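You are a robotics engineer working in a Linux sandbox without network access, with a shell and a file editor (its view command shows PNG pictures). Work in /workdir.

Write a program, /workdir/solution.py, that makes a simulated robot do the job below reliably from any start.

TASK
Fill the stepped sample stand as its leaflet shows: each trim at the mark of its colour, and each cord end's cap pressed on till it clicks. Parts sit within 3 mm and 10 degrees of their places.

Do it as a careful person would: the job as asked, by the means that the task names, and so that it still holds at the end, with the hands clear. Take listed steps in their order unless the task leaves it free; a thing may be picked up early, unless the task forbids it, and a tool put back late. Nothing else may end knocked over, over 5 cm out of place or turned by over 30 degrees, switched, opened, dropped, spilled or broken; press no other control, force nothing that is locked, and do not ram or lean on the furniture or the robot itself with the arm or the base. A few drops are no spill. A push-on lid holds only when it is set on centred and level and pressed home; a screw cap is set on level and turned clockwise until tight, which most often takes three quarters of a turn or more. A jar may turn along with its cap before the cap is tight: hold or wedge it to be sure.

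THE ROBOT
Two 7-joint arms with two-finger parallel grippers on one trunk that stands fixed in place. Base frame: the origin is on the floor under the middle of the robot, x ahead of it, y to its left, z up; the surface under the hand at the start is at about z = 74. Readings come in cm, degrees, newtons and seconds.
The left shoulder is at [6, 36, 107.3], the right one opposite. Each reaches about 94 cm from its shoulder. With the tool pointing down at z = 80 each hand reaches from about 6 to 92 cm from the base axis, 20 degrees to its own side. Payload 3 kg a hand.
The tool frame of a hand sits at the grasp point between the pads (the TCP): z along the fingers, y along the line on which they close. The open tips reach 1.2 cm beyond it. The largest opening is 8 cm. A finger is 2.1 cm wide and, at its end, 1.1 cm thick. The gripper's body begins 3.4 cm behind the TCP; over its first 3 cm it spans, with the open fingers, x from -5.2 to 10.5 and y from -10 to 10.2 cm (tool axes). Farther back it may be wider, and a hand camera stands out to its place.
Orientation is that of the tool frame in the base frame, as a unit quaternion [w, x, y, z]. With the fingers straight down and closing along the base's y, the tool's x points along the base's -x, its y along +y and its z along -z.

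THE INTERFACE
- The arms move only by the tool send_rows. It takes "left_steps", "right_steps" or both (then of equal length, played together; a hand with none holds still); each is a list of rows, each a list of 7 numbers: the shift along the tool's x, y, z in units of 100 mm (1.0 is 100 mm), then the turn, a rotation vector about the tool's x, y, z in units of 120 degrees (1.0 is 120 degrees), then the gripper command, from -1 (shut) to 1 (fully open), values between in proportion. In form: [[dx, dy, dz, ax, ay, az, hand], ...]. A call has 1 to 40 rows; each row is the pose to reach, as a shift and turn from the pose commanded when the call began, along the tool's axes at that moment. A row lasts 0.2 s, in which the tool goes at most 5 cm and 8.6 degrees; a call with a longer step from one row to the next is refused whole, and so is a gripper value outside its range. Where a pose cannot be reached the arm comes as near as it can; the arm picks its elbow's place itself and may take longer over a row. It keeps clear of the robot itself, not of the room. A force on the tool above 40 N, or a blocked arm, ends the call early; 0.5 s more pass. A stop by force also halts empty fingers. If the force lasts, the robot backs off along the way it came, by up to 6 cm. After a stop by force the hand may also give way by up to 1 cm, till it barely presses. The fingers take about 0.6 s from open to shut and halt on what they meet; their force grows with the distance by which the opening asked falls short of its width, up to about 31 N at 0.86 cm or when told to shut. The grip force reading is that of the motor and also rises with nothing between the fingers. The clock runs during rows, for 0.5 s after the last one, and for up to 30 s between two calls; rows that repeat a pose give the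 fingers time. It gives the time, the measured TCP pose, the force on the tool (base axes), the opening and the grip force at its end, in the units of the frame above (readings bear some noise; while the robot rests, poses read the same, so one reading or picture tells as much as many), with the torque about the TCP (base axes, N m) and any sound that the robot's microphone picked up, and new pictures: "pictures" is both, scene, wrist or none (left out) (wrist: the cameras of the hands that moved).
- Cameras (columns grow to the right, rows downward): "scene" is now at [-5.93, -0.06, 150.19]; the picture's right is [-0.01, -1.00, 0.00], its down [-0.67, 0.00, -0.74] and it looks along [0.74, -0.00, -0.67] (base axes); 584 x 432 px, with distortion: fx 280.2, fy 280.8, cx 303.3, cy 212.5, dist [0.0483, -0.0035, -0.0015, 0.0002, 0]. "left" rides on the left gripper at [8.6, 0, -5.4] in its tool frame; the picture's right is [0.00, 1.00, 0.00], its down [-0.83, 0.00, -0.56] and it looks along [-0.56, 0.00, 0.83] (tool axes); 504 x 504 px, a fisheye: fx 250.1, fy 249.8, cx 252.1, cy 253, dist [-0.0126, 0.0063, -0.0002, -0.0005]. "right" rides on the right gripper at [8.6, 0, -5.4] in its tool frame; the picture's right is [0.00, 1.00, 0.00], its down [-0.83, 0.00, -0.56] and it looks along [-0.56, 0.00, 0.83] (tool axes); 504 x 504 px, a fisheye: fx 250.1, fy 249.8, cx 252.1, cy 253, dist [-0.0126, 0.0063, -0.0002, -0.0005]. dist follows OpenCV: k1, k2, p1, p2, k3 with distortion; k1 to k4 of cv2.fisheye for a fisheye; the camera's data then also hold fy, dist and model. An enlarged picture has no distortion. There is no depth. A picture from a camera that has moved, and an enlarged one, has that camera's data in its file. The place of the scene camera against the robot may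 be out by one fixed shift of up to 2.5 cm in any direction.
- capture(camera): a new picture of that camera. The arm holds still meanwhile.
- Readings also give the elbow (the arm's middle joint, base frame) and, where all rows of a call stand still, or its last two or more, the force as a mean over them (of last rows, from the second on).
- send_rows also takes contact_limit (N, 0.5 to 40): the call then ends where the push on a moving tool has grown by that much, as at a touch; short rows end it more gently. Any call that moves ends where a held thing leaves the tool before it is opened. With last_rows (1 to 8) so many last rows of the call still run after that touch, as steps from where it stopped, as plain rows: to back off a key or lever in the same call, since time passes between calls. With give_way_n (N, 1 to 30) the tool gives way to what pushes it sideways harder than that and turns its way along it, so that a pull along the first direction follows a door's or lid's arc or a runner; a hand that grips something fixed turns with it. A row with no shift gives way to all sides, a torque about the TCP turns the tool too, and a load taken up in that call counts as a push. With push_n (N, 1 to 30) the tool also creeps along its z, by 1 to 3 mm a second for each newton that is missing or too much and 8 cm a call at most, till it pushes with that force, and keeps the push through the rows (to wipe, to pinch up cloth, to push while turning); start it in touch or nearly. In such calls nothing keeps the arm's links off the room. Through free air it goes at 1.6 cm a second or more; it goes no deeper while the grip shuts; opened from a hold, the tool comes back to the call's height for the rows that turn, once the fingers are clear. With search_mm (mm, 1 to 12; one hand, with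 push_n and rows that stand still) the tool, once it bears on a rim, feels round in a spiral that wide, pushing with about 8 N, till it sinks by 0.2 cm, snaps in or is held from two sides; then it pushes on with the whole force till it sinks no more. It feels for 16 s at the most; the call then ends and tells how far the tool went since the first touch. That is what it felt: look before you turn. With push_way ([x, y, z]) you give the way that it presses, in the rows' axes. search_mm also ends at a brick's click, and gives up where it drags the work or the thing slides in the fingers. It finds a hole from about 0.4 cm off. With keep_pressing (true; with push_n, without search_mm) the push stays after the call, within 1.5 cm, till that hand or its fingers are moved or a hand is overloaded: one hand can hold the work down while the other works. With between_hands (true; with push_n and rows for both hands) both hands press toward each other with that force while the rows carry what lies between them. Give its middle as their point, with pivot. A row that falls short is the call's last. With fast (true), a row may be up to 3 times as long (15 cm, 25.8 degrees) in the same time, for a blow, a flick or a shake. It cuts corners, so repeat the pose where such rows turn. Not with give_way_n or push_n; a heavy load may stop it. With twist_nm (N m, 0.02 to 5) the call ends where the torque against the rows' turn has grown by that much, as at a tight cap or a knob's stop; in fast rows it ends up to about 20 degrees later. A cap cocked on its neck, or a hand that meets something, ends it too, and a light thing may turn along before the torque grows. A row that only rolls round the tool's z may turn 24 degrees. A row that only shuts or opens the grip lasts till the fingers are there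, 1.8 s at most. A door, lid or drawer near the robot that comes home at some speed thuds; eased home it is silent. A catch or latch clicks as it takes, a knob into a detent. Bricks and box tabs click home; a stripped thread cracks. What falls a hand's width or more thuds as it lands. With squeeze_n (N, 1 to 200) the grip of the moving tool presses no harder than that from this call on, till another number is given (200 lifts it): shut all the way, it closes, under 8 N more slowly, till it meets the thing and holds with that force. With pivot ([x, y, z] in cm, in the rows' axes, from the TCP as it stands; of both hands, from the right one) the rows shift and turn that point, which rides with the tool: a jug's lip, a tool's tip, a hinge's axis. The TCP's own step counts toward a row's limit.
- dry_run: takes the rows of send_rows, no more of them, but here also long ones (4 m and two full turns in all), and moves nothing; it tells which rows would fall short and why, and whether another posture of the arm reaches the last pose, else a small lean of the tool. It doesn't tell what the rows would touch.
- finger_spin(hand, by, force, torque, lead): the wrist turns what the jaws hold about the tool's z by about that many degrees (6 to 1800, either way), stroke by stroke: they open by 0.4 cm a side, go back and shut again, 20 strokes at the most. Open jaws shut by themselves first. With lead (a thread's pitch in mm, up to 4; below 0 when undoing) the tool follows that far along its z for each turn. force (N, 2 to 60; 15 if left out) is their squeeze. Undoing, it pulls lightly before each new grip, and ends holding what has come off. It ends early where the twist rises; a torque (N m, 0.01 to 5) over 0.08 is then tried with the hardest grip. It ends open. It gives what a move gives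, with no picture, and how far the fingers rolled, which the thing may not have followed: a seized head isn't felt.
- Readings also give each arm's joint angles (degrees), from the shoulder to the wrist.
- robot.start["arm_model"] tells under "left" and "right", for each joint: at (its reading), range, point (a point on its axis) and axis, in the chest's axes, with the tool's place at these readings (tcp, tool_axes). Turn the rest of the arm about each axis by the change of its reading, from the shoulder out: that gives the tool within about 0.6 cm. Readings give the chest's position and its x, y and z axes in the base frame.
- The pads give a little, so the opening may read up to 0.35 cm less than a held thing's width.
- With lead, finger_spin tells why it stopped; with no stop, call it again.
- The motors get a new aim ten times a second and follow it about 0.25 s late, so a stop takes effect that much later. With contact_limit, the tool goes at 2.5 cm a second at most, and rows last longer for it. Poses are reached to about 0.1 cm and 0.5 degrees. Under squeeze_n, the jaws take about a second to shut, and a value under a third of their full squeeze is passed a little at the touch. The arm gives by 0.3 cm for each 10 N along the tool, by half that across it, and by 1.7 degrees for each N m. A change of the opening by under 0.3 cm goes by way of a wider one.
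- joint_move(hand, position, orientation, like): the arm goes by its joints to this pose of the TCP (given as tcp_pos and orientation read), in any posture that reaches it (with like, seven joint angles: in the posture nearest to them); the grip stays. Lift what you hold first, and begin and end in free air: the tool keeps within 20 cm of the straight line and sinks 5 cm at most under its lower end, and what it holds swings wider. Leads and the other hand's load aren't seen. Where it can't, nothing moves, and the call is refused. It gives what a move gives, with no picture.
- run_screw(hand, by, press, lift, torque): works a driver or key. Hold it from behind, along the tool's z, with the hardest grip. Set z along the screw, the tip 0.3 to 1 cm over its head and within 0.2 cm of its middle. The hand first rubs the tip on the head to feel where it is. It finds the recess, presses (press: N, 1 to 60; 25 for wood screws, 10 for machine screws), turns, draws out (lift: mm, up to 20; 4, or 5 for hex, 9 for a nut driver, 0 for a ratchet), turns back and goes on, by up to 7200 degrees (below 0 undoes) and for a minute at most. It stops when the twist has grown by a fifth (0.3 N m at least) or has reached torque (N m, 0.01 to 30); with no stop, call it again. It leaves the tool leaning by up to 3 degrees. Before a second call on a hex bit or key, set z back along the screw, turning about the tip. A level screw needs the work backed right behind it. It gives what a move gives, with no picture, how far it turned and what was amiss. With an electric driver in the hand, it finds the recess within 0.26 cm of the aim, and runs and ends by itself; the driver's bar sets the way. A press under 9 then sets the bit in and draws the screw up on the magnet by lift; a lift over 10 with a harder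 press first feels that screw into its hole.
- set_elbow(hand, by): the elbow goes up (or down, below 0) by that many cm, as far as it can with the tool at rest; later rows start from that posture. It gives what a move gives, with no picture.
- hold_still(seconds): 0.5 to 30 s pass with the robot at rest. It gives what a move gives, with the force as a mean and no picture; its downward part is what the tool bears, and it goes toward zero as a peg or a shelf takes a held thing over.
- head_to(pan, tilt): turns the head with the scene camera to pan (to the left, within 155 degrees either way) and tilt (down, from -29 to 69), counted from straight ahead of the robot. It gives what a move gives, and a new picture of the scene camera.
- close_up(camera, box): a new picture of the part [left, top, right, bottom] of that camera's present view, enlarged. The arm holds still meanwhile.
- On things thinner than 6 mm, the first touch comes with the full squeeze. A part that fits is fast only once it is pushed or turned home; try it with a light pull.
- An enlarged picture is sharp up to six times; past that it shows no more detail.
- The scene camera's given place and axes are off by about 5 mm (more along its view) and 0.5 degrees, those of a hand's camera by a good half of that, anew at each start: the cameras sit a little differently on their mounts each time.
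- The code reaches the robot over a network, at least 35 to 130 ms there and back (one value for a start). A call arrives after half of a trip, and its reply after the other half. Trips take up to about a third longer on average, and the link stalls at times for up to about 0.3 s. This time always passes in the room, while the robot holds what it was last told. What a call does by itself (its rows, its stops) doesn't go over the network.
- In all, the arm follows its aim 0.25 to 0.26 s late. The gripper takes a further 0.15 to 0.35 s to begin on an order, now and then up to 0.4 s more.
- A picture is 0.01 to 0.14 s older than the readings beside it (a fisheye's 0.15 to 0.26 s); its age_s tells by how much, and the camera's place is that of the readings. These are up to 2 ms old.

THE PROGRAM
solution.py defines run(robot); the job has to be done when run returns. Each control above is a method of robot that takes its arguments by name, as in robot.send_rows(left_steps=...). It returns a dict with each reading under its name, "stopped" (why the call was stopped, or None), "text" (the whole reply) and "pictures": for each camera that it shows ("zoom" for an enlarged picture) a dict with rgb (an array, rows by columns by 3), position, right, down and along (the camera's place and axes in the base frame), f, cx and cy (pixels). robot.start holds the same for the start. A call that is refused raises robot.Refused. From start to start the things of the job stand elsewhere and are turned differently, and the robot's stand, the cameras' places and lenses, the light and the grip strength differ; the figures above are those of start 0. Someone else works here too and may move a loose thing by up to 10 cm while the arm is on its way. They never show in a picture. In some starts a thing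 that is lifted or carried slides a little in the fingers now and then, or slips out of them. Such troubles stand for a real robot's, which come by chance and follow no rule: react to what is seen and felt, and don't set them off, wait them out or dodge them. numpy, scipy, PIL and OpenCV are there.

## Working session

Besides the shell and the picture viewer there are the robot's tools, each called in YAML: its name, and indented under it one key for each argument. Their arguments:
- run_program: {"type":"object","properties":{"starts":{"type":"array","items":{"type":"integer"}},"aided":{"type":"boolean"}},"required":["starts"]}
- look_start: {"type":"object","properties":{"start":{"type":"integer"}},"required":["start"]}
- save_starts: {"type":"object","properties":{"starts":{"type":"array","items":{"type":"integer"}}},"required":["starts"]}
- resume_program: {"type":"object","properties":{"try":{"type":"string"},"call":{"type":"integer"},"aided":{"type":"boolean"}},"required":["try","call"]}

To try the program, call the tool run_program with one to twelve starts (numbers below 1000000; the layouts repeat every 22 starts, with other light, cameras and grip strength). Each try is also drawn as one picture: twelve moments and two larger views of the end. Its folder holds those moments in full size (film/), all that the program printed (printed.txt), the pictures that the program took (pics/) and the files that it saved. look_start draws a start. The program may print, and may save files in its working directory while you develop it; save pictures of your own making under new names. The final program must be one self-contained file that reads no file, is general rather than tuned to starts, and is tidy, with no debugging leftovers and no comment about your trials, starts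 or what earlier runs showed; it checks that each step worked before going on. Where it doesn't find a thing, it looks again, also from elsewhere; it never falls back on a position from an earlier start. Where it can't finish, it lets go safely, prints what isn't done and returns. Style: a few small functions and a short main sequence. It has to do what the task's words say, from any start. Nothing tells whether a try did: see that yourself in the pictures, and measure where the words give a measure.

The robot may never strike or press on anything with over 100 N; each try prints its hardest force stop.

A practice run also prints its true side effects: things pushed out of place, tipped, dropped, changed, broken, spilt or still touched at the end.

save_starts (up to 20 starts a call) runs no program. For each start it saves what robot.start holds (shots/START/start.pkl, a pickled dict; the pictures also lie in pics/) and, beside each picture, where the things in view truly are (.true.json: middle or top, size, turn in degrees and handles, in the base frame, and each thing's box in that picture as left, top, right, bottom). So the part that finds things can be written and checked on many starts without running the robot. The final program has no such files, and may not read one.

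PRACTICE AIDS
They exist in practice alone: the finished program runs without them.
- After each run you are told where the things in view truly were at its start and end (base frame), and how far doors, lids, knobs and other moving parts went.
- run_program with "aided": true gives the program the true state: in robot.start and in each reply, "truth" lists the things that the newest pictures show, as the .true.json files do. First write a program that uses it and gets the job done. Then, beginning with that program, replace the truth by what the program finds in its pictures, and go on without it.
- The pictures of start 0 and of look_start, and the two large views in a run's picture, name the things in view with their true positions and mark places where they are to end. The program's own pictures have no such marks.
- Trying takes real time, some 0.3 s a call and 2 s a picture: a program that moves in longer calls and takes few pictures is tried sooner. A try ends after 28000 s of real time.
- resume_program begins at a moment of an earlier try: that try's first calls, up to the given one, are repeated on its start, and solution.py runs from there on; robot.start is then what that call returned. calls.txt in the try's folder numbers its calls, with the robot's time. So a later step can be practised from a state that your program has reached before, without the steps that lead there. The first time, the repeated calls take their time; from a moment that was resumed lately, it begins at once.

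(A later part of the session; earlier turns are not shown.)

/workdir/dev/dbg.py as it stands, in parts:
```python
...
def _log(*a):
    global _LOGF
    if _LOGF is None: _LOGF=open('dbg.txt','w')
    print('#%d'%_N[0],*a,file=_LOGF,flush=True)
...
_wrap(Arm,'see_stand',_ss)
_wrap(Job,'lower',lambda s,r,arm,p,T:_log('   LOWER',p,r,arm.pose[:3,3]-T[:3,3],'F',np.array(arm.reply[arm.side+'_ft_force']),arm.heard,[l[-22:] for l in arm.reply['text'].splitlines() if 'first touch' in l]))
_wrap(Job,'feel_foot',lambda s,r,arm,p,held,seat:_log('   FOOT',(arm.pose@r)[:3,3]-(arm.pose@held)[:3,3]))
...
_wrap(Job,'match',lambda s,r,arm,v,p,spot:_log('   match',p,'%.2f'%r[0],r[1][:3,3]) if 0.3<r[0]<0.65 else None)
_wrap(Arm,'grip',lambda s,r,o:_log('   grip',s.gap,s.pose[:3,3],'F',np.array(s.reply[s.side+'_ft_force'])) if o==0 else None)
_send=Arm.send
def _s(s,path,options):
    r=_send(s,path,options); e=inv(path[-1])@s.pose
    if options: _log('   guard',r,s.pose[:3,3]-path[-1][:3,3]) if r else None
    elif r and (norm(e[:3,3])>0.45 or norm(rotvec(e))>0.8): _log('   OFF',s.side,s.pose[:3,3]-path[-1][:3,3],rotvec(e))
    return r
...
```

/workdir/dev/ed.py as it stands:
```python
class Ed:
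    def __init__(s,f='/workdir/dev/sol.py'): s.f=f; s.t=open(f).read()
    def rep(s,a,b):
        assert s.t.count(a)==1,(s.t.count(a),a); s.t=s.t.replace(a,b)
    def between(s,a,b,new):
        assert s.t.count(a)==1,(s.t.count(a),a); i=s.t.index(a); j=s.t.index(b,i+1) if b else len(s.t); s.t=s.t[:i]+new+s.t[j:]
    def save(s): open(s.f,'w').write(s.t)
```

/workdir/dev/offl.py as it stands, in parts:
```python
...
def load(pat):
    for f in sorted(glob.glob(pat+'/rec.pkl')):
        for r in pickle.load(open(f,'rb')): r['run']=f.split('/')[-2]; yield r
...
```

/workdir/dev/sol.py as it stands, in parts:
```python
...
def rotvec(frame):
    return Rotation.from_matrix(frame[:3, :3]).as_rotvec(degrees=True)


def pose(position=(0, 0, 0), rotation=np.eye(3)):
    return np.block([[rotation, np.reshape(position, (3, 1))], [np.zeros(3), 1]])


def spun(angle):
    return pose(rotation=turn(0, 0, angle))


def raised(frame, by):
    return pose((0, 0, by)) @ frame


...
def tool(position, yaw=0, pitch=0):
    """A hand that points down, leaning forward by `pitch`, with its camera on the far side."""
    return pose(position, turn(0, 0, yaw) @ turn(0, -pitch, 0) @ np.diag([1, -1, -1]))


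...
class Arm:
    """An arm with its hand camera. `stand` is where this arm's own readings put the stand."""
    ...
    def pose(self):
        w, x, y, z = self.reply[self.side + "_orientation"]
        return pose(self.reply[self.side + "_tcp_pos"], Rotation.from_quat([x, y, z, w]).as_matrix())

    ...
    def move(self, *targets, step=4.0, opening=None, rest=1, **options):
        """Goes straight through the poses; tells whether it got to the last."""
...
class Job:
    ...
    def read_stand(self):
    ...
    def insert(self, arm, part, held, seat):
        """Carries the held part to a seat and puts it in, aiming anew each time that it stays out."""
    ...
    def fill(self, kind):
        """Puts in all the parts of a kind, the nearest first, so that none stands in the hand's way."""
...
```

View /tmp/v.png

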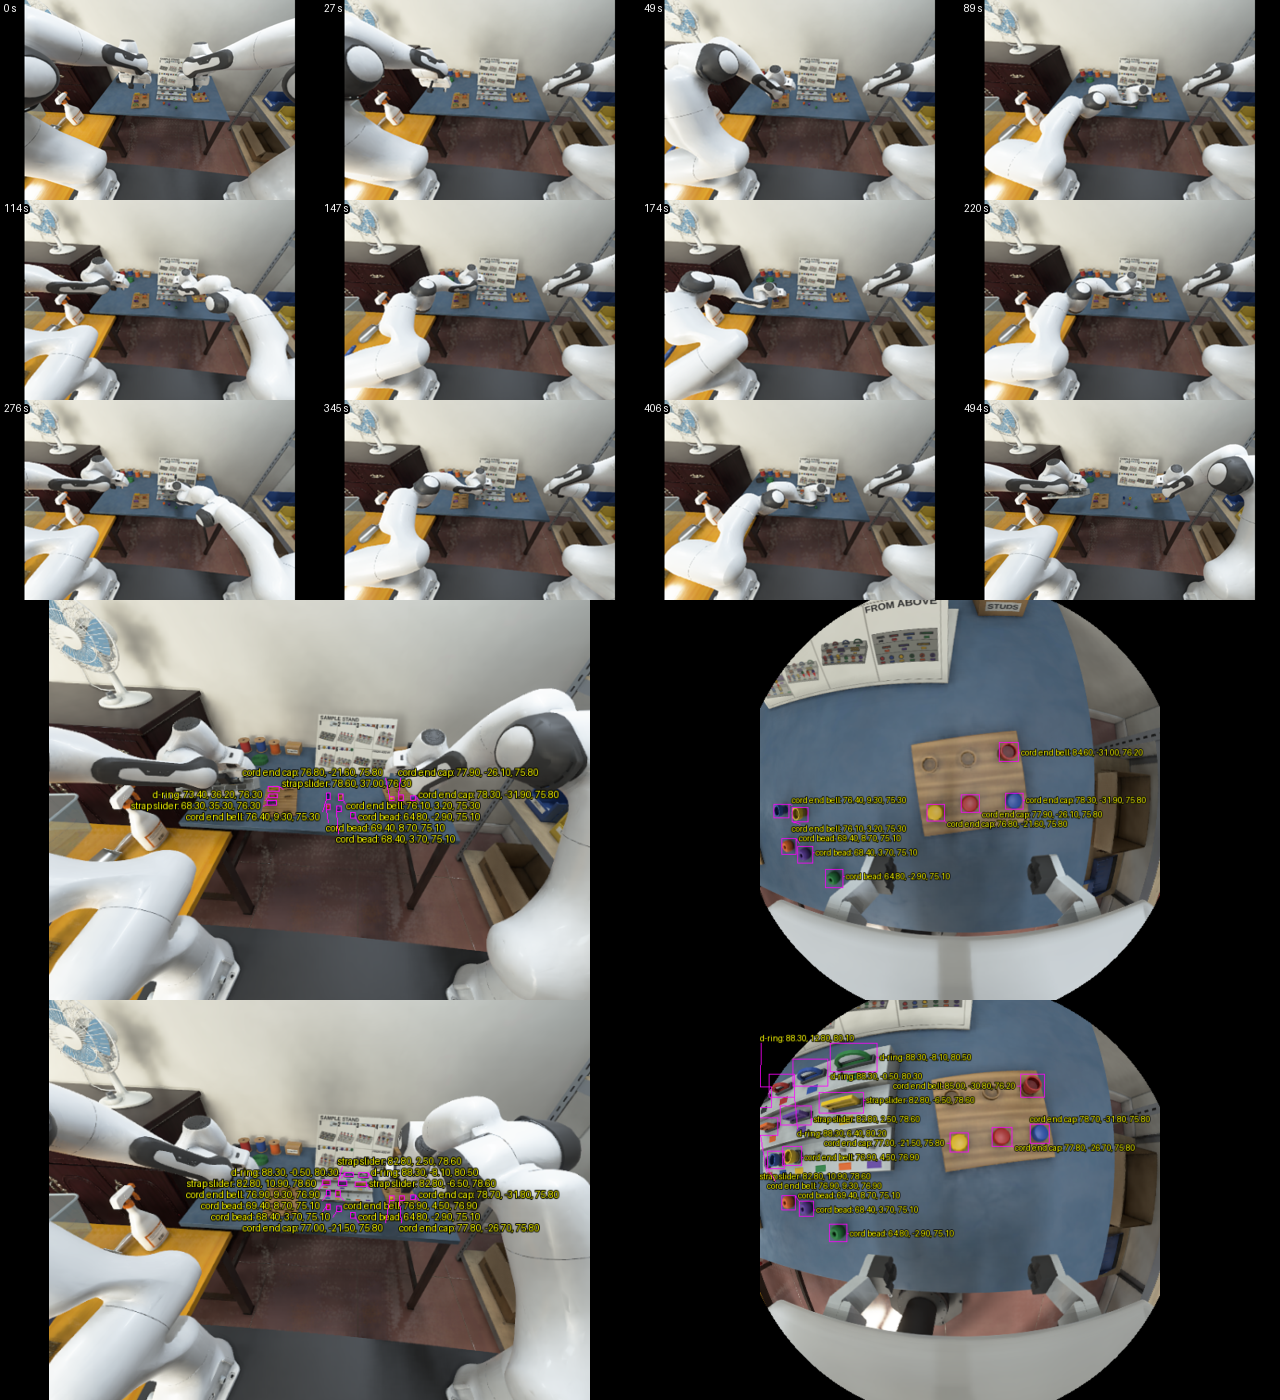

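```bash
cd /workdir && python3 - <<'EOF'
import glob,re,json,numpy as np
for d in sorted(glob.glob('runs/01[567]_start*')):
    n=int(d.split('start')[1])
    if n>19: continue
    T={}
    for f in glob.glob(f'shots/{n}/pics/*true.json'):
        for t in json.load(open(f)): T[tuple(t['centre'])]=t
    P=np.array(list(T))[:,:2]; seen=set(); out=[]
    for l in open(d+'/dbg.txt'):
        if ' route ' in l:
            k=' '.join(l.split()[2:4]); p=np.array(re.search(r'from \[(.*?)\]',l)[1].split(),float)[:2]
            if k not in seen and np.linalg.norm(P-p,axis=1).min()>0.7: out.append((k,p))
            seen.add(k)
    if out: print(d,out)
EOF
cat > /tmp/e4.py <<'EOF'
import sys; sys.path.insert(0,'/workdir/dev')
from ed import Ed
e=Ed('/workdir/dev/dbg.py')
e.rep("norm(e[:3,3])>0.45 or norm(rotvec(e))>0.8): _log('   OFF',s.side,s.pose[:3,3]-path[-1][:3,3],rotvec(e))","norm(e[:3,3])>0.8 or norm(rotvec(e))>1.5): _log('   OFF',s.side,s.pose[:3,3]-path[-1][:3,3],rotvec(e),_J(s),[l for l in s.reply['text'].splitlines() if 'reach' in l])")
e.rep("_send=Arm.send","_J=lambda s:np.int32(s.reply[s.side+'_joint angles'])\n_send=Arm.send")
e.rep("'F',np.array(s.reply[s.side+'_ft_force'])) if o==0","'F',np.array(s.reply[s.side+'_ft_force']),_J(s)) if o==0")
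e.rep("if 'first touch' in l]))","if 'first touch' in l],_J(arm)))")
e.save()
EOF
python3 /tmp/e4.py
cat > dev/exp3.py <<'EOF'

import os
_st=int(os.path.basename(os.getcwd()).split('start')[-1]) if 'start' in os.getcwd() else -1
def _probe(robot):
    a=Arm(robot,'left'); a.move(pose((55,40,100),a.aim[:3,:3])); a.move(pose((80,54,90),a.aim[:3,:3]),opening=4)
    for p in (15,22,28,35,45,55):
        guess=max(1.5,10.5*np.sin(np.radians(p))-3.4*np.cos(np.radians(p)))
        a.move(raised(a.aim,3),tool((80,54,74+guess+3.5),0,p)@spun(180),tool((80,54,74+guess+.7),0,p)@spun(180))
        a.move(raised(a.aim,-3.8),step=.1,rest=0,contact_limit=3)
        P=a.pose; _log('PROBE',p,'z %.2f'%(P[2,3]-74),'pitch %.1f'%np.degrees(np.arctan2(P[0,2],-P[2,2])),_J(a))
    a.move(raised(a.aim,8))
def _bells(robot):
    job=Job(robot); job.read_stand()
    for p in job.parts:
        if p.flat: p.pose,p.done,p.on_stand=job.arms[1].stand@p.home,True,True
    tr=Arm.travel
    def travel(a,T,h,**k):
        try: tr(a,T,h,**k); _log('J',a.pose[:3,3].round(),_J(a),np.int32(a.reply['right_elbow']))
        except Trouble:
            w=inv(a.aim)@raised(T,5); _log('DRY',robot.dry_run(right_steps=[np.r_[w[:3,3]/10,rotvec(w)/120,1].tolist()])['text'][-700:])
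            a.reply=robot.set_elbow(hand='right',by=20); _log('ELBOW',_J(a),a.reply['right_elbow']); a.aim=a.pose
            tr(a,T,h,**k); _log('CURED',_J(a))
    Arm.travel=travel
    job.fill('bell')
_run=_probe if _st==22 else _bells
EOF
cat dev/sol.py dev/dbg.py dev/exp3.py > solution.py
```

```text
Traceback (most recent call last):
  File "<stdin>", line 7, in <module>
TypeError: string indices must be integers, not 'str'
```

run_program:
  starts: [22,14,17]

```text
start 22: the program ran to its end; ended at 40 s after 15 calls; force stops 0; side effects: none; picture: runs/019_start22/film.png
truly, at the start (base frame, cm): d-ring middle [67.8, 25.7, 76.2], turned -69.0 degrees; d-ring middle [74.7, 36.5, 76.3], turned -69.0 degrees; d-ring middle [82.3, 31.3, 76.4], turned -69.0 degrees; d-ring middle [65.0, 32.8, 76.6], turned -69.0 degrees; strap slider middle [77.5, 29.4, 76.3], turned -69.0 degrees; strap slider middle [69.9, 34.6, 76.3], turned -69.0 degrees; strap slider middle [79.6, 38.4, 76.3], turned -69.0 degrees; cord end bell middle [80.9, -34.7, 76.2], turned -106.0 degrees; cord end bell middle [83.7, -24.7, 76.2], turned -106.0 degrees; cord end bell middle [82.3, -29.7, 76.2], turned -106.0 degrees; cord bead middle [67.4, -11.2, 75.1], turned -85.0 degrees; cord bead middle [67.9, -3.3, 75.1], turned -69.0 degrees; cord bead middle [64.3, 1.5, 75.1], turned -128.0 degrees; cord end cap middle [76.2, -27.9, 75.8], turned -106.0 degrees; cord end cap middle [74.7, -32.9, 75.8], turned -106.0 degrees; cord end cap middle [77.6, -22.9, 75.8], turned -106.0 degrees
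truly, at the end (base frame, cm): d-ring middle [67.8, 25.7, 76.2], turned -69.0 degrees; d-ring middle [74.7, 36.5, 76.3], turned -69.0 degrees; d-ring middle [82.3, 31.3, 76.4], turned -69.0 degrees; d-ring middle [65.0, 32.8, 76.6], turned -69.0 degrees; strap slider middle [77.5, 29.4, 76.3], turned -69.0 degrees; strap slider middle [69.9, 34.6, 76.3], turned -69.0 degrees; strap slider middle [79.6, 38.4, 76.3], turned -69.0 degrees; cord end bell middle [80.9, -34.7, 76.2], turned -106.0 degrees; cord end bell middle [83.7, -24.7, 76.2], turned -106.0 degrees; cord end bell middle [82.3, -29.7, 76.2], turned -106.0 degrees; cord bead middle [67.4, -11.2, 75.1], turned -85.0 degrees; cord bead middle [67.9, -3.3, 75.1], turned -69.0 degrees; cord bead middle [64.3, 1.5, 75.1], turned -128.0 degrees; cord end cap middle [76.2, -27.9, 75.8], turned -106.0 degrees; cord end cap middle [74.7, -32.9, 75.8], turned -106.0 degrees; cord end cap middle [77.6, -22.9, 75.8], turned -106.0 degrees

start 14: the program ran to its end; ended at 151 s after 90 calls; force stops 0; side effects: none; picture: runs/019_start14/film.png
truly, at the start (base frame, cm): d-ring middle [70.1, 26.8, 76.2], turned -91.0 degrees; d-ring middle [80.6, 34.2, 76.3], turned -91.0 degrees; d-ring middle [85.7, 26.5, 76.4], turned -91.0 degrees; d-ring middle [70.2, 34.4, 76.6], turned -91.0 degrees; strap slider middle [80.5, 26.6, 76.3], turned -91.0 degrees; strap slider middle [75.4, 34.3, 76.3], turned -91.0 degrees; strap slider middle [85.8, 34.1, 76.3], turned -91.0 degrees; cord end bell middle [71.9, -28.3, 76.2], turned -76.0 degrees; cord end bell middle [69.4, -18.2, 76.2], turned -76.0 degrees; cord end bell middle [70.7, -23.2, 76.2], turned -76.0 degrees; cord bead middle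 [65.8, -11.0, 75.1], turned -100.0 degrees; cord bead middle [64.1, 10.6, 75.1], turned -63.0 degrees; cord bead middle [66.3, -2.6, 75.1], turned -122.0 degrees; cord end cap middle [64.5, -24.8, 75.8], turned -76.0 degrees; cord end cap middle [65.7, -29.9, 75.8], turned -76.0 degrees; cord end cap middle [63.2, -19.8, 75.8], turned -76.0 degrees
truly, at the end (base frame, cm): d-ring middle [70.1, 26.8, 76.2], turned -91.0 degrees; d-ring middle [80.6, 34.2, 76.3], turned -91.0 degrees; d-ring middle [85.7, 26.5, 76.4], turned -91.0 degrees; d-ring middle [70.2, 34.4, 76.6], turned -91.0 degrees; strap slider middle [80.5, 26.6, 76.3], turned -91.0 degrees; strap slider middle [75.4, 34.3, 76.3], turned -91.0 degrees; strap slider middle [85.8, 34.1, 76.3], turned -91.0 degrees; cord end bell middle [77.4, 14.0, 76.9], turned -45.0 degrees; cord end bell middle [77.4, 9.2, 76.9], turned -75.0 degrees; cord end bell middle [77.3, 4.4, 76.9], turned -38.0 degrees; cord bead middle [65.8, -11.0, 75.1], turned -100.0 degrees; cord bead middle [64.1, 10.6, 75.1], turned -63.0 degrees; cord bead middle [66.3, -2.6, 75.1], turned -122.0 degrees; cord end cap middle [64.5, -24.8, 75.8], turned -76.0 degrees; cord end cap middle [63.2, -19.8, 75.8], turned -76.0 degrees; trim board middle [77.9, 30.4, 74.8], turned -91.0 degrees

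start 17: the program ran to its end; ended at 155 s after 89 calls; force stops 0; side effects: none; picture: runs/019_start17/film.png
truly, at the start (base frame, cm): d-ring middle [64.8, 26.6, 76.2], turned -81.0 degrees; d-ring middle [73.8, 35.7, 76.3], turned -81.0 degrees; d-ring middle [80.2, 29.0, 76.4], turned -81.0 degrees; d-ring middle [63.6, 34.1, 76.6], turned -81.0 degrees; strap slider middle [75.0, 28.2, 76.3], turned -81.0 degrees; strap slider middle [68.7, 34.9, 76.3], turned -81.0 degrees; strap slider middle [79.0, 36.6, 76.3], turned -81.0 degrees; cord end bell middle [85.0, -30.7, 76.2], turned -81.0 degrees; cord end bell middle [83.3, -20.5, 76.2], turned -81.0 degrees; cord end bell middle [84.2, -25.6, 76.2], turned -81.0 degrees; cord bead middle [64.8, -2.9, 75.1], turned -119.0 degrees; cord bead middle [69.4, 8.7, 75.1], turned -102.0 degrees; cord bead middle [68.4, 3.7, 75.1], turned -103.0 degrees; cord end cap middle [77.9, -26.6, 75.8], turned -81.0 degrees; cord end cap middle [78.7, -31.8, 75.8], turned -81.0 degrees; cord end cap middle [77.0, -21.5, 75.8], turned -81.0 degrees
truly, at the end (base frame, cm): d-ring middle [64.8, 26.6, 76.2], turned -81.0 degrees; d-ring middle [73.8, 35.7, 76.3], turned -81.0 degrees; d-ring middle [80.2, 29.0, 76.4], turned -81.0 degrees; d-ring middle [63.6, 34.1, 76.6], turned -81.0 degrees; strap slider middle [75.0, 28.2, 76.3], turned -81.0 degrees; strap slider middle [68.7, 34.9, 76.3], turned -81.0 degrees; strap slider middle [79.0, 36.6, 76.3], turned -81.0 degrees; cord end bell middle [77.3, 14.0, 76.9], turned -51.0 degrees; cord end bell middle [77.3, 9.2, 76.9], turned -81.0 degrees; cord end bell middle [77.3, 4.3, 76.9], turned -111.0 degrees; cord bead middle [64.8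, -2.9, 75.1], turned -119.0 degrees; cord bead middle [69.4, 8.7, 75.1], turned -102.0 degrees; cord bead middle [68.4, 3.7, 75.1], turned -103.0 degrees; cord end cap middle [77.9, -26.7, 75.8], turned -81.0 degrees; cord end cap middle [78.7, -31.8, 75.8], turned -81.0 degrees; cord end cap middle [77.0, -21.5, 75.8], turned -81.0 degrees
```

```bash
cd /workdir && grep "PROBE\|OFF" runs/019_start22/dbg.txt | cut -c1-140; grep " J \|LOWER\|OFF\|DRY\|ELB\|CUR\|route" runs/019_start14/dbg.txt | sed 's/True.*\] \[/ [/' | cut -c1-130;  python3 - <<'EOF'
import glob,re,json,numpy as np
for d in sorted(glob.glob('runs/01[567]_start*')):
    n=int(d.split('start')[1])
    if n>19: continue
    T={}
    for f in glob.glob(f'shots/{n}/pics/*true.json'):
        j=json.load(open(f))
        for t in (j if isinstance(j,list) else j.get('things',[])): T[tuple(t['centre'])]=t
    P=np.array(list(T))[:,:2]; seen=set(); out=[]
    for l in open(d+'/dbg.txt'):
        if ' route ' in l:
            k=' '.join(l.split()[2:4]); p=np.array(re.search(r'from \[(.*?)\]',l)[1].split(),float)[:2]
            if k not in seen and np.linalg.norm(P-p,axis=1).min()>0.7: out.append((k,p))
            seen.add(k)
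    if out: print(d,out)
EOF
```

```text
#4 PROBE 15 z 1.41 pitch 14.7 [-13  58   0  81   8  26 -20]
#6 PROBE 22 z 1.50 pitch 22.1 [-16  57   3  86  10  15 -25]
#8 PROBE 28 z 1.56 pitch 27.9 [-19  57   7  89  12   6 -28]
#10 PROBE 35 z 1.60 pitch 35.0 [-25  59  15  92  11  -3 -33]
#12 PROBE 45 z 3.34 pitch 45.3 [-35  62  27  95   6 -16 -38]
#14 PROBE 55 z 4.98 pitch 54.8 [-42  66  34  97  -2 -26 -38]
#28 J [62. 44. 96.] [ -47    7   39  137   -3   17 -186] [ 16 -39 137]
#29 J [ 68. -33.  91.] [ -18   20   17  127  -33    9 -150] [ 24 -39 134]
#31 J [ 68. -21.  91.] [  -2   22   13  122  -40   14 -133] [ 25 -35 133]
#32 route blue bell 0.98 right pitch 26 from [ 69.19 -18.11  74.77] 0 to [2.28 7.4  0.  ] 0 t 53.4
#33 J [ 70. -18.  82.] [  11   36    0  113  -51    6 -118] [ 31 -30 127]
#41 J [75.  9. 81.] [  28   63    9   65  -38   34 -119] [ 33 -19 114]
#46    LOWER blue bell  [  28   72    9   51  -37   38 -124]
#51 route yellow bell 0.76 right pitch 48 from [ 70.51 -23.25  74.77] -22 to [2.28 2.6  0.  ] 15 t 87.8
#52 J [ 71. -23.  81.] [  43   43  -35  107 -103    8  -33] [ 28 -21 125]
#60 J [74.  4. 81.] [ 42  59 -23  77 -86  -2 -68] [ 31 -17 116]
#65    LOWER yellow bell  [ 35  65 -16  70 -77   0 -82]
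#70 route red bell 0.68 right pitch 32 from [ 71.82 -28.33  74.77] 0 to [ 2.28 12.2   0.  ] 30 t 117.7
#71 J [ 72. -28.  82.] [   5   39   -6  110  -68   -4 -109] [ 32 -34 126]
#79 J [75. 14. 80.] [  19   70   25   62  -52   24 -144] [ 35 -22 110]
#85    LOWER red bell  [  21   79   27   47  -48   27 -153]
runs/017_start18 [('orange bead', array([70.15, 10.29]))]
```

```bash
cd /workdir && rm -f /tmp/v.png; grep -c "NOT SEEN" runs/017*/dbg.txt | tr '\n' ' '; python3 - <<'EOF'
import cv2,numpy as np,glob,re
out=[]
for d,n in (('016_start4',81),('016_start4',143),('016_start6',43)):
    ls=open(f'runs/{d}/dbg.txt').read().splitlines()
    i=[k for k,l in enumerate(ls) if l.startswith(f'#{n} ') and 'NOT SEEN' in l][0]; print([l[:90] for l in ls[:i] if ' route ' in l][-1], ls[i+1][:60])
    zs=sorted(glob.glob(f'runs/{d}/pics/*_zoom.png')); k=sum(('  look ' in l or '  held ' in l) for l in ls[:i])
    z=int(zs[k].split('/')[-1][:3]); f=[g for g in glob.glob(f'runs/{d}/pics/{z-1:03d}_*.png')][0]; out.append(cv2.imread(f))
cv2.imwrite('/tmp/v.png',np.hstack(out)[:400])
EOF
```

```text
runs/017_start10/dbg.txt:1 runs/017_start11/dbg.txt:2 runs/017_start12/dbg.txt:1 runs/017_start13/dbg.txt:2 runs/017_start14/dbg.txt:1 runs/017_start15/dbg.txt:2 runs/017_start16/dbg.txt:2 runs/017_start17/dbg.txt:1 runs/017_start18/dbg.txt:1 runs/017_start19/dbg.txt:2 runs/017_start9/dbg.txt:0 #70 route green D-ring 0.93 right pitch 34 from [83.22 -6.62 77.1 ] -0 to [ 13.7 -10.    3 #82    held green D-ring sc 0.92 d [-0.07 -0.07 -0.  ] [-0.3
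#132 route blue D-ring 0.37 right pitch 52 from [83.25  2.36 77.09] -0 to [13.7 -2.4  3.2] #144    held blue D-ring sc 0.90 d [-0.07 -0.06  0.  ] [-0.3
#31 route green D-ring 0.76 right pitch 46 from [64.27 29.82 74.86] 35 to [ 13.7 -10.    3 #44    held green D-ring sc 0.89 d [-0.11 -0.08  0.  ] [-0.3
```

View /tmp/v.png

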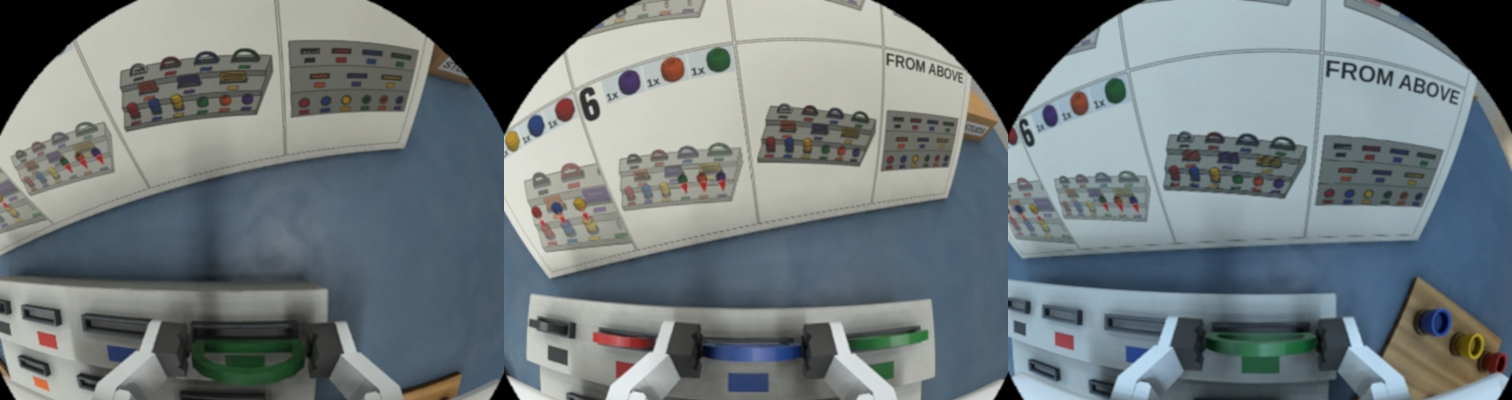

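```bash
cd /workdir && sh dev/mk.sh; cat dev/mk.sh; cat -n dev/sol.py | sed -n 1,340p
```

```text
cd /workdir; cat dev/sol.py dev/dbg.py > solution.py; python3 -c "import solution"
     1	"""Fills the stepped sample stand: D-rings, sliders, bells, caps and beads, each at the mark of its colour.
     2	
     3	Lengths are in cm and angles in degrees. A pose is a 4 x 4 matrix. A part's own frame has its origin at
     4	the foot, z up, and y along the width on which the fingers close.
     5	"""
     6	import cv2
     7	import numpy as np
     8	from numpy.linalg import inv, norm
     9	from scipy import ndimage
    10	from scipy.optimize import least_squares
    11	from scipy.spatial.transform import Rotation
    12	
    13	# The stand's frame: x forward, y left, z up, from the middle of its front row of marks.
    14	MARKS = np.array([[11.7, y, 3.2] for y in (11.0, 4.6, -2.4, -10.0)] + [[6.2, y, 1.6] for y in (9.0, 0.6, -8.4)]
    15	                 + [[0.0, y, 0.0] for y in (12.2, 7.4, 2.6, -2.6, -7.4, -12.2)])
    16	STEP_EDGES, STAND_HALF_WIDTH = (-0.85, 4.9, 10.45, 15.9), 14.5
    17	TABLE_Z, STEP_HEIGHT, BOARD_HEIGHT = 74.0, 1.6, 0.9
    18	# Least and greatest hue, and least saturation.
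    19	HUES = {"red": (-14, 9, 0.3), "orange": (10, 23, 0.45), "yellow": (36, 62, 0.38), "green": (90, 175, 0.2),
    20	        "blue": (220, 243, 0.3), "purple": (247, 295, 0.24)}
    21	WOOD = (22, 37, 0.22)
    22	PIXELS = 24  # to the centimetre, in the crops that outlines are fitted to
    23	HOVER = 3.8
    24	LOOKOUTS = {"left": [(72, 31), (68, 9)], "right": [(72, -27), (68, -7)]}
    25	
    26	
    27	class Trouble(Exception):
    28	    """A step did not work out."""
    29	
    30	
    31	# ---------------------------------------------------------------- geometry
    32	
    33	def turn(*vector):
    34	    return Rotation.from_rotvec(vector, degrees=True).as_matrix()
    35	
    36	
    37	def rotvec(frame):
    38	    return Rotation.from_matrix(frame[:3, :3]).as_rotvec(degrees=True)
    39	
    40	
    41	def pose(position=(0, 0, 0), rotation=np.eye(3)):
    42	    return np.block([[rotation, np.reshape(position, (3, 1))], [np.zeros(3), 1]])
    43	
    44	
    45	def spun(angle):
    46	    return pose(rotation=turn(0, 0, angle))
    47	
    48	
    49	def raised(frame, by):
    50	    return pose((0, 0, by)) @ frame
    51	
    52	
    53	def placed(frame, points):
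    54	    return points @ frame[:3, :3].T + frame[:3, 3]
    55	
    56	
    57	def heading(frame):
    58	    return np.degrees(np.arctan2(frame[1, 0], frame[0, 0]))
    59	
    60	
    61	def tool(position, yaw=0, pitch=0):
    62	    """A hand that points down, leaning forward by `pitch`, with its camera on the far side."""
    63	    return pose(position, turn(0, 0, yaw) @ turn(0, -pitch, 0) @ np.diag([1, -1, -1]))
    64	
    65	
    66	# ---------------------------------------------------------------- the parts
    67	
    68	def bar(y0, y1, z0, z1):
    69	    return [(y0, z0), (y1, z0), (y1, z1), (y0, z1)]
    70	
    71	
    72	def block(low, high):
    73	    return np.stack(np.meshgrid(*zip(low, high)), -1).reshape(1, 8, 3)
    74	
    75	
    76	def slab(*outlines):
    77	    """The convex pieces of a flat part, from their outlines (y, z)."""
    78	    return np.array([[(x, y, z) for y, z in outline for x in (-0.25, 0.25)] for outline in outlines])
    79	
    80	
    81	def lathe(*profile):
    82	    """The convex pieces of a round part, from its profile (radius, z)."""
    83	    t = np.linspace(0, 2 * np.pi, 20, endpoint=False)
    84	    hoops = [np.c_[r * np.cos(t), r * np.sin(t), z + 0 * t] for r, z in profile]
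    85	    return np.array([np.vstack(pair) for pair in zip(hoops, hoops[1:])])
    86	
    87	
    88	def d_ring(width):
    89	    a, b, t = width / 2, 0.275 + 0.425 * width, np.linspace(0, np.pi, 11)
    90	    outer, inner = (np.c_[(a - d) * np.cos(t), 1 + (b - d) * np.sin(t)] for d in (0, 0.5))
    91	    return slab(bar(-a, a, 0, 0.5), bar(-a, 0.5 - a, 0, 1), bar(a - 0.5, a, 0, 1),
    92	                *([outer[k], outer[k + 1], inner[k + 1], inner[k]] for k in range(10)))
    93	
    94	
    95	def slider(width):
    96	    a = width / 2
    97	    return slab(bar(-a, 0.5 - a, 0, 2.9), bar(a - 0.5, a, 0, 2.9), *(bar(-a, a, z, z + 0.5) for z in (0, 1.2, 2.4)))
    98	
    99	
   100	class Part:
   101	    """`seat` is its place from its mark, `entry` how far it goes in there, `low` how high the fingers stay."""
   102	
   103	    def __init__(self, kind, shape, mark, colours, seat, entry, low):
   104	        self.kind, self.shape, self.colour, self.entry, self.low = kind, shape, colours[mark], entry, low
   105	        self.home = pose(MARKS[mark] + seat)
   106	        self.width, self.flat = np.ptp(shape[..., 1]), np.ptp(shape[..., 0]) < 1
   107	        self.pose, self.sunk, self.on_stand, self.done = None, 0.0, False, False
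   108	
   109	    def __str__(self):
   110	        return f"{self.colour} {self.kind}"
   111	
   112	    def showing(self):
   113	        """The shape without what a collar hides of it."""
   114	        return np.maximum(self.shape, [-np.inf, -np.inf, self.sunk])
   115	
   116	
   117	def list_parts(colours):
   118	    """All the parts, in the order of the leaflet."""
   119	    bell = lathe((0.8, 0), (0.8, 0.7), (1.1, 1.55), (1.1, 2.7))
   120	    cap = lathe((0.8, 0), (0.8, 0.5), (1.08, 0.55), (1.08, 1.35), (0.9, 1.65), (0.4, 1.8))
   121	    bead = lathe((0.8, 0), (1.15, 0.6), (1.15, 1.6), (0.8, 2.2))
   122	    return ([Part("D-ring", d_ring(w), k, colours, (2.0, 0, 0), 0.7, 0.95) for k, w in enumerate((3, 3.5, 4.2, 5))]
   123	            + [Part("slider", slider(w), k, colours, (2.0, 0, 0), 0.7, 1.2) for k, w in enumerate((3.5, 4.2, 5), 4)]
   124	            + [Part("bell", bell, k, colours, (2.28, 0, 0), 0.8, 1.35) for k in (7, 8, 9)]
   125	            + [Part("cap", cap, k, colours, (2.28, 0, 2.2), 0.5, 1.0) for k in (7, 8, 9)]
   126	            + [Part("bead", bead, k, colours, (2.28, 0, 0), 1.65, 0.7) for k in (10, 11, 12)])
   127	
   128	
   129	# ---------------------------------------------------------------- pictures
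   130	
   131	class View:
   132	    """A picture and its camera, corrected for the camera's seat on the hand and its colour cast."""
   133	
   134	    def __init__(self, picture, mount=np.zeros(6), balance=1.0, fingers=None):
   135	        axes = np.array([picture[k] for k in ("right", "down", "along")], float)
   136	        self.picture, self.rgb, self.fingers = picture, np.float32(picture["rgb"] * balance), fingers
   137	        self.eye = np.array(picture["position"], float) + mount[:3] @ axes
   138	        self.axes = turn(*mount[3:]) @ axes
   139	
   140	    def project(self, points):
   141	        c, q = self.picture, (points - self.eye) @ self.axes.T
   142	        if c.get("model") == "fisheye":
   143	            r = np.maximum(np.hypot(q[..., 0], q[..., 1]), 1e-9)
   144	            t = np.arctan2(r, q[..., 2])
   145	            scale = t * np.polyval([*c["dist"][3::-1], 1], t * t) / r
   146	        else:
   147	            scale = 1 / np.maximum(q[..., 2], 1e-3)
   148	        return q[..., :2] * scale[..., None] * [c["f"], c.get("fy", c["f"])] + [c["cx"] - 0.5, c["cy"] - 0.5]
   149	
   150	    def sample(self, points, image=None):
   151	        image = self.rgb if image is None else image
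   152	        return cv2.remap(image, np.float32(self.project(points)), None, cv2.INTER_LINEAR)
   153	
   154	    def crop(self, centre, radius):
   155	        """An undistorted view of what lies within `radius` of a point."""
   156	        distance, half = norm(centre - self.eye), int(radius * PIXELS)
   157	        along = (centre - self.eye) / distance
   158	        right = np.cross(self.axes[1], along)
   159	        right /= norm(right)
   160	        down, steps = np.cross(along, right), (np.arange(-half, half)[:, None] + 0.5) / PIXELS
   161	        return View(dict(rgb=self.sample(centre + steps * right + steps[:, None] * down), position=self.eye,
   162	                         right=right, down=down, along=along, f=distance * PIXELS, cx=half, cy=half),
   163	                    fingers=self.fingers)
   164	
   165	    def silhouette(self, *shapes):
   166	        """How much of each pixel the shapes cover."""
   167	        height, width = self.rgb.shape[:2]
   168	        mask = np.zeros((3 * height, 3 * width), np.uint8)
   169	        for shape in shapes:
   170	            for piece in np.int32(np.round(np.clip(self.project(shape), -2000, 2000) * 48 + 16)):
   171	                cv2.fillConvexPoly(mask, cv2.convexHull(piece), 255, cv2.LINE_8, 4)
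   172	        return cv2.resize(mask, (width, height), interpolation=cv2.INTER_AREA) / np.float32(255)
   173	
   174	    def likeness(self, colour):
   175	        """How much each pixel looks like that colour, from 0 to 1."""
   176	        rgb = cv2.GaussianBlur(self.rgb, (0, 0), 0.7)
   177	        hue, saturation, value = cv2.split(cv2.cvtColor(rgb, cv2.COLOR_RGB2HSV))
   178	        if colour == "black":
   179	            (red, green, blue), usual = cv2.split(rgb), np.percentile(value, 60) + 1
   180	            margins = [(0.72 - value / usual) / 0.15, (0.17 - (red - blue) / usual) / 0.06,
   181	                       (0.14 - (blue - red) / (value + 5)) / 0.06, (0.3 - abs(2 * green - red - blue) / (value + 5)) / 0.1]
   182	        else:
   183	            low, high, least = HUES.get(colour, WOOD)
   184	            hue = (hue + 40) % 360 - 40
   185	            margins = [(hue - low) / 4, (high - hue) / 4, (saturation - least) / 0.1]
   186	        return np.float32(np.clip(0.5 + np.min(margins, 0), 0, 1))
   187	
   188	
   189	def search_stand(view, guess, reach, swing):
   190	    """The stand's pose near a guess at which its marks are most vivid against their sides."""
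   191	    vivid = np.ptp(view.rgb, axis=2) / (view.rgb.max(2) + 20)
   192	    dx, dy = np.meshgrid(np.arange(-reach, reach, 0.25), np.arange(-reach, reach, 0.4))
   193	    shifts, best = np.stack([dx, dy, 0 * dx], -1), (-np.inf, guess)
   194	    for yaw in np.arange(-swing, swing + 0.1, 1.5):
   195	        stand, score = guess @ spun(yaw), 0
   196	        for mark in MARKS:
   197	            middle, *sides = (view.sample(placed(stand, mark + [0, y, 0]) + shifts, vivid) for y in (0, -1.9, 1.9))
   198	            score = score + middle - np.maximum(*sides)
   199	        k = np.unravel_index(score.argmax(), score.shape)
   200	        if score[k] > best[0]:
   201	            best = (score[k], pose(shifts[k]) @ stand)
   202	    return best[1]
   203	
   204	
   205	def see_marks(view, stand):
   206	    """The marks that show whole: number -> (pixel of the middle, colour, colour of the stand beside it)."""
   207	    x, y = np.meshgrid(np.linspace(-0.88, 0.88, 45), np.linspace(-1.8, 1.8, 91), indexing="ij")
   208	    grid, found = np.stack([x, y, 0 * x], -1), {}
   209	    for number, mark in enumerate(MARKS):
   210	        points = placed(stand, mark + grid)
   211	        patch = view.sample(points)
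   212	        ink, ground = np.median(patch[18:27, 35:56], (0, 1)), np.median(patch[:, [0, -1]], (0, 1))
   213	        contrast = ink - ground
   214	        labels = ndimage.label((patch - ground) @ contrast > contrast @ contrast / 2)[0]
   215	        inside = labels == labels[22, 45]
   216	        size = np.sqrt(12 * grid[inside].var(0))[:2]
   217	        if norm(contrast) > 30 and (np.abs(size - (1.0, 2.14)) < (0.12, 0.17)).all():
   218	            found[number] = (view.project(points[inside].mean(0)), ink, ground)
   219	    return found
   220	
   221	
   222	def mark_errors(view, stand, found):
   223	    """By how many centimetres, across the view, the marks lie off their places."""
   224	    points = placed(stand, MARKS[list(found)])
   225	    scale = norm(points - view.eye, axis=1, keepdims=True) / view.picture["f"]
   226	    return (view.project(points) - [mark[0] for mark in found.values()]) * scale
   227	
   228	
   229	def name_colour(rgb):
   230	    hue, saturation, _ = cv2.cvtColor(np.float32([[rgb]]), cv2.COLOR_RGB2HSV)[0, 0]
   231	    nearest = min(HUES, key=lambda name: abs((hue - np.mean(HUES[name][:2]) + 180) % 360 - 180))
   232	    return nearest if saturation > 0.25 else "black"
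   233	
   234	
   235	def overlap(crops, pieces):
   236	    """How well a shape covers its colour in the crops, from 0 to 1."""
   237	    scores = []
   238	    for view, seen, care in crops:
   239	        mask = view.silhouette(pieces)
   240	        near = cv2.dilate(mask, np.ones((PIXELS, PIXELS)))
   241	        scores.append((mask * seen * care).sum() / ((np.maximum(mask, seen * near) * care).sum() + 50))
   242	    return np.mean(scores)
   243	
   244	
   245	def fit(crops, shape, start, slack, blurs=(6, 3, 1.5)):
   246	    """Moves a shape from `start` till its outline matches. `slack`: its likely shift and turn along its own axes."""
   247	    free, slack = np.flatnonzero(slack), np.array(slack, float)
   248	    middle, steps = pose(shape.mean((0, 1))), np.array([0.025, 0.025, 0.025, 1, 1, 1])
   249	
   250	    def frame(x):
   251	        return start @ middle @ pose(x[:3], turn(*x[3:])) @ inv(middle)
   252	
   253	    def errors(x, blur):
   254	        pieces = placed(frame(x), shape)
   255	        return np.concatenate([cv2.GaussianBlur((view.silhouette(pieces) - seen) * care, (0, 0), blur)[::2, ::2].ravel()
   256	                               for view, seen, care in crops] + [x[free] / slack[free]])
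   257	
   258	    x = np.zeros(6)
   259	    for blur in np.repeat(blurs, 3):
   260	        slopes = np.array([errors(x + d, blur) - errors(x - d, blur) for d in np.diag(steps)[free] * blur]).T
   261	        x[free] -= np.linalg.lstsq(slopes, errors(x, blur), rcond=None)[0] * steps[free] * blur * 2
   262	    return frame(x), overlap(crops, placed(frame(x), shape))
   263	
   264	
   265	# ---------------------------------------------------------------- one arm
   266	
   267	class Arm:
   268	    """An arm with its hand camera. `stand` is where this arm's own readings put the stand."""
   269	
   270	    def __init__(self, robot, side):
   271	        self.robot, self.side, self.sign = robot, side, 1 if side == "left" else -1
   272	        self.reply = robot.start
   273	        self.aim, self.opening, self.heard = self.pose, 8.0, ""
   274	        self.mount, self.balance, self.stand = np.zeros(6), np.ones(3), None
   275	
   276	    @property
   277	    def pose(self):
   278	        w, x, y, z = self.reply[self.side + "_orientation"]
   279	        return pose(self.reply[self.side + "_tcp_pos"], Rotation.from_quat([x, y, z, w]).as_matrix())
   280	
   281	    @property
   282	    def gap(self):
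   283	        return self.reply[self.side + "_finger_gap"]
   284	
   285	    def move(self, *targets, step=4.0, opening=None, rest=1, **options):
   286	        """Goes straight through the poses; tells whether it got to the last."""
   287	        self.opening = self.opening if opening is None else opening
   288	        path = [self.aim]
   289	        for target, step in zip(targets, np.broadcast_to(step, len(targets))):
   290	            last, way = path[-1], inv(path[-1]) @ target
   291	            count = int(max(norm(way[:3, 3]) / step, norm(rotvec(way)) / 8)) + 1
   292	            path += [last @ pose(way[:3, 3] * k, turn(*rotvec(way) * k)) for k in np.arange(1, count + 1) / count]
   293	        path, size = path[1:] + path[-1:] * rest, 40 if options else 22
   294	        return all(self.send(path[first:first + size], options) for first in range(0, len(path), size))
   295	
   296	    def send(self, path, options):
   297	        """Plays the poses as rows, and keeps track of the pose that the arm is left aiming at."""
   298	        ways = [inv(self.aim) @ target for target in path]
   299	        rows = [np.r_[way[:3, 3] / 10, rotvec(way) / 120, self.opening / 4 - 1].round(6).tolist() for way in ways]
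   300	        self.reply = self.robot.send_rows(**{self.side + "_steps": rows}, **options)
   301	        self.heard += "".join(line for line in self.reply["text"].splitlines() if line.startswith("heard"))
   302	        error = inv(path[-1]) @ self.pose
   303	        strayed = norm(error[:3, 3]) > 0.8 or norm(rotvec(error)) > 1.5
   304	        self.aim = self.pose if strayed or options else path[-1]
   305	        return not self.reply["stopped"]
   306	
   307	    def ease(self, target, limit):
   308	        """Comes down on a pose gently. After such a move the reading tells well what the arm is aiming at."""
   309	        return self.move(raised(target, 0.7), target, step=(0.35, 0.1), rest=0, contact_limit=limit)
   310	
   311	    def grip(self, opening):
   312	        self.move(self.aim, opening=opening, rest=2)
   313	
   314	    def travel(self, target, height, **options):
   315	        """Goes to a pose, keeping the TCP at that height or over it on the way."""
   316	        ends = [raised(end, max(height - end[2, 3], 0)) for end in (self.aim, target)]
   317	        for path in ([*ends, target], [target], [target]):
   318	            if not self.move(*path, **options):
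   319	                raise Trouble(self.reply["stopped"])
   320	            if norm(self.aim[:3, 3] - target[:3, 3]) < 0.4:
   321	                return
   322	        raise Trouble("out of reach")
   323	
   324	    def park(self):
   325	        self.travel(tool((62, 44 * self.sign, 96), 0, 20), 90)
   326	
   327	    def view(self, picture):
   328	        a = self.gap / 2
   329	        fingers = np.vstack([block((-1.2, side * (a - 0.1), -1), (1.2, side * (a + 1.5), 1.35)) for side in (-1, 1)])
   330	        return View(picture, self.mount, self.balance, placed(self.pose, fingers))
   331	
   332	    def look(self):
   333	        return self.view(self.robot.capture(camera=self.side)["pictures"][self.side])
   334	
   335	    def zoom(self, view, centre, radius):
   336	        """An enlarged picture of that part of the present view."""
   337	        half = view.picture["f"] * radius / norm(centre - view.eye)
   338	        middle = np.clip(view.project(centre), half, np.array(view.rgb.shape[1::-1]) - half)
   339	        reply = self.robot.close_up(camera=self.side, box=[int(v) for v in (*middle - half, *middle + half)])
   340	        return self.view(reply["pictures"]["zoom"])
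```

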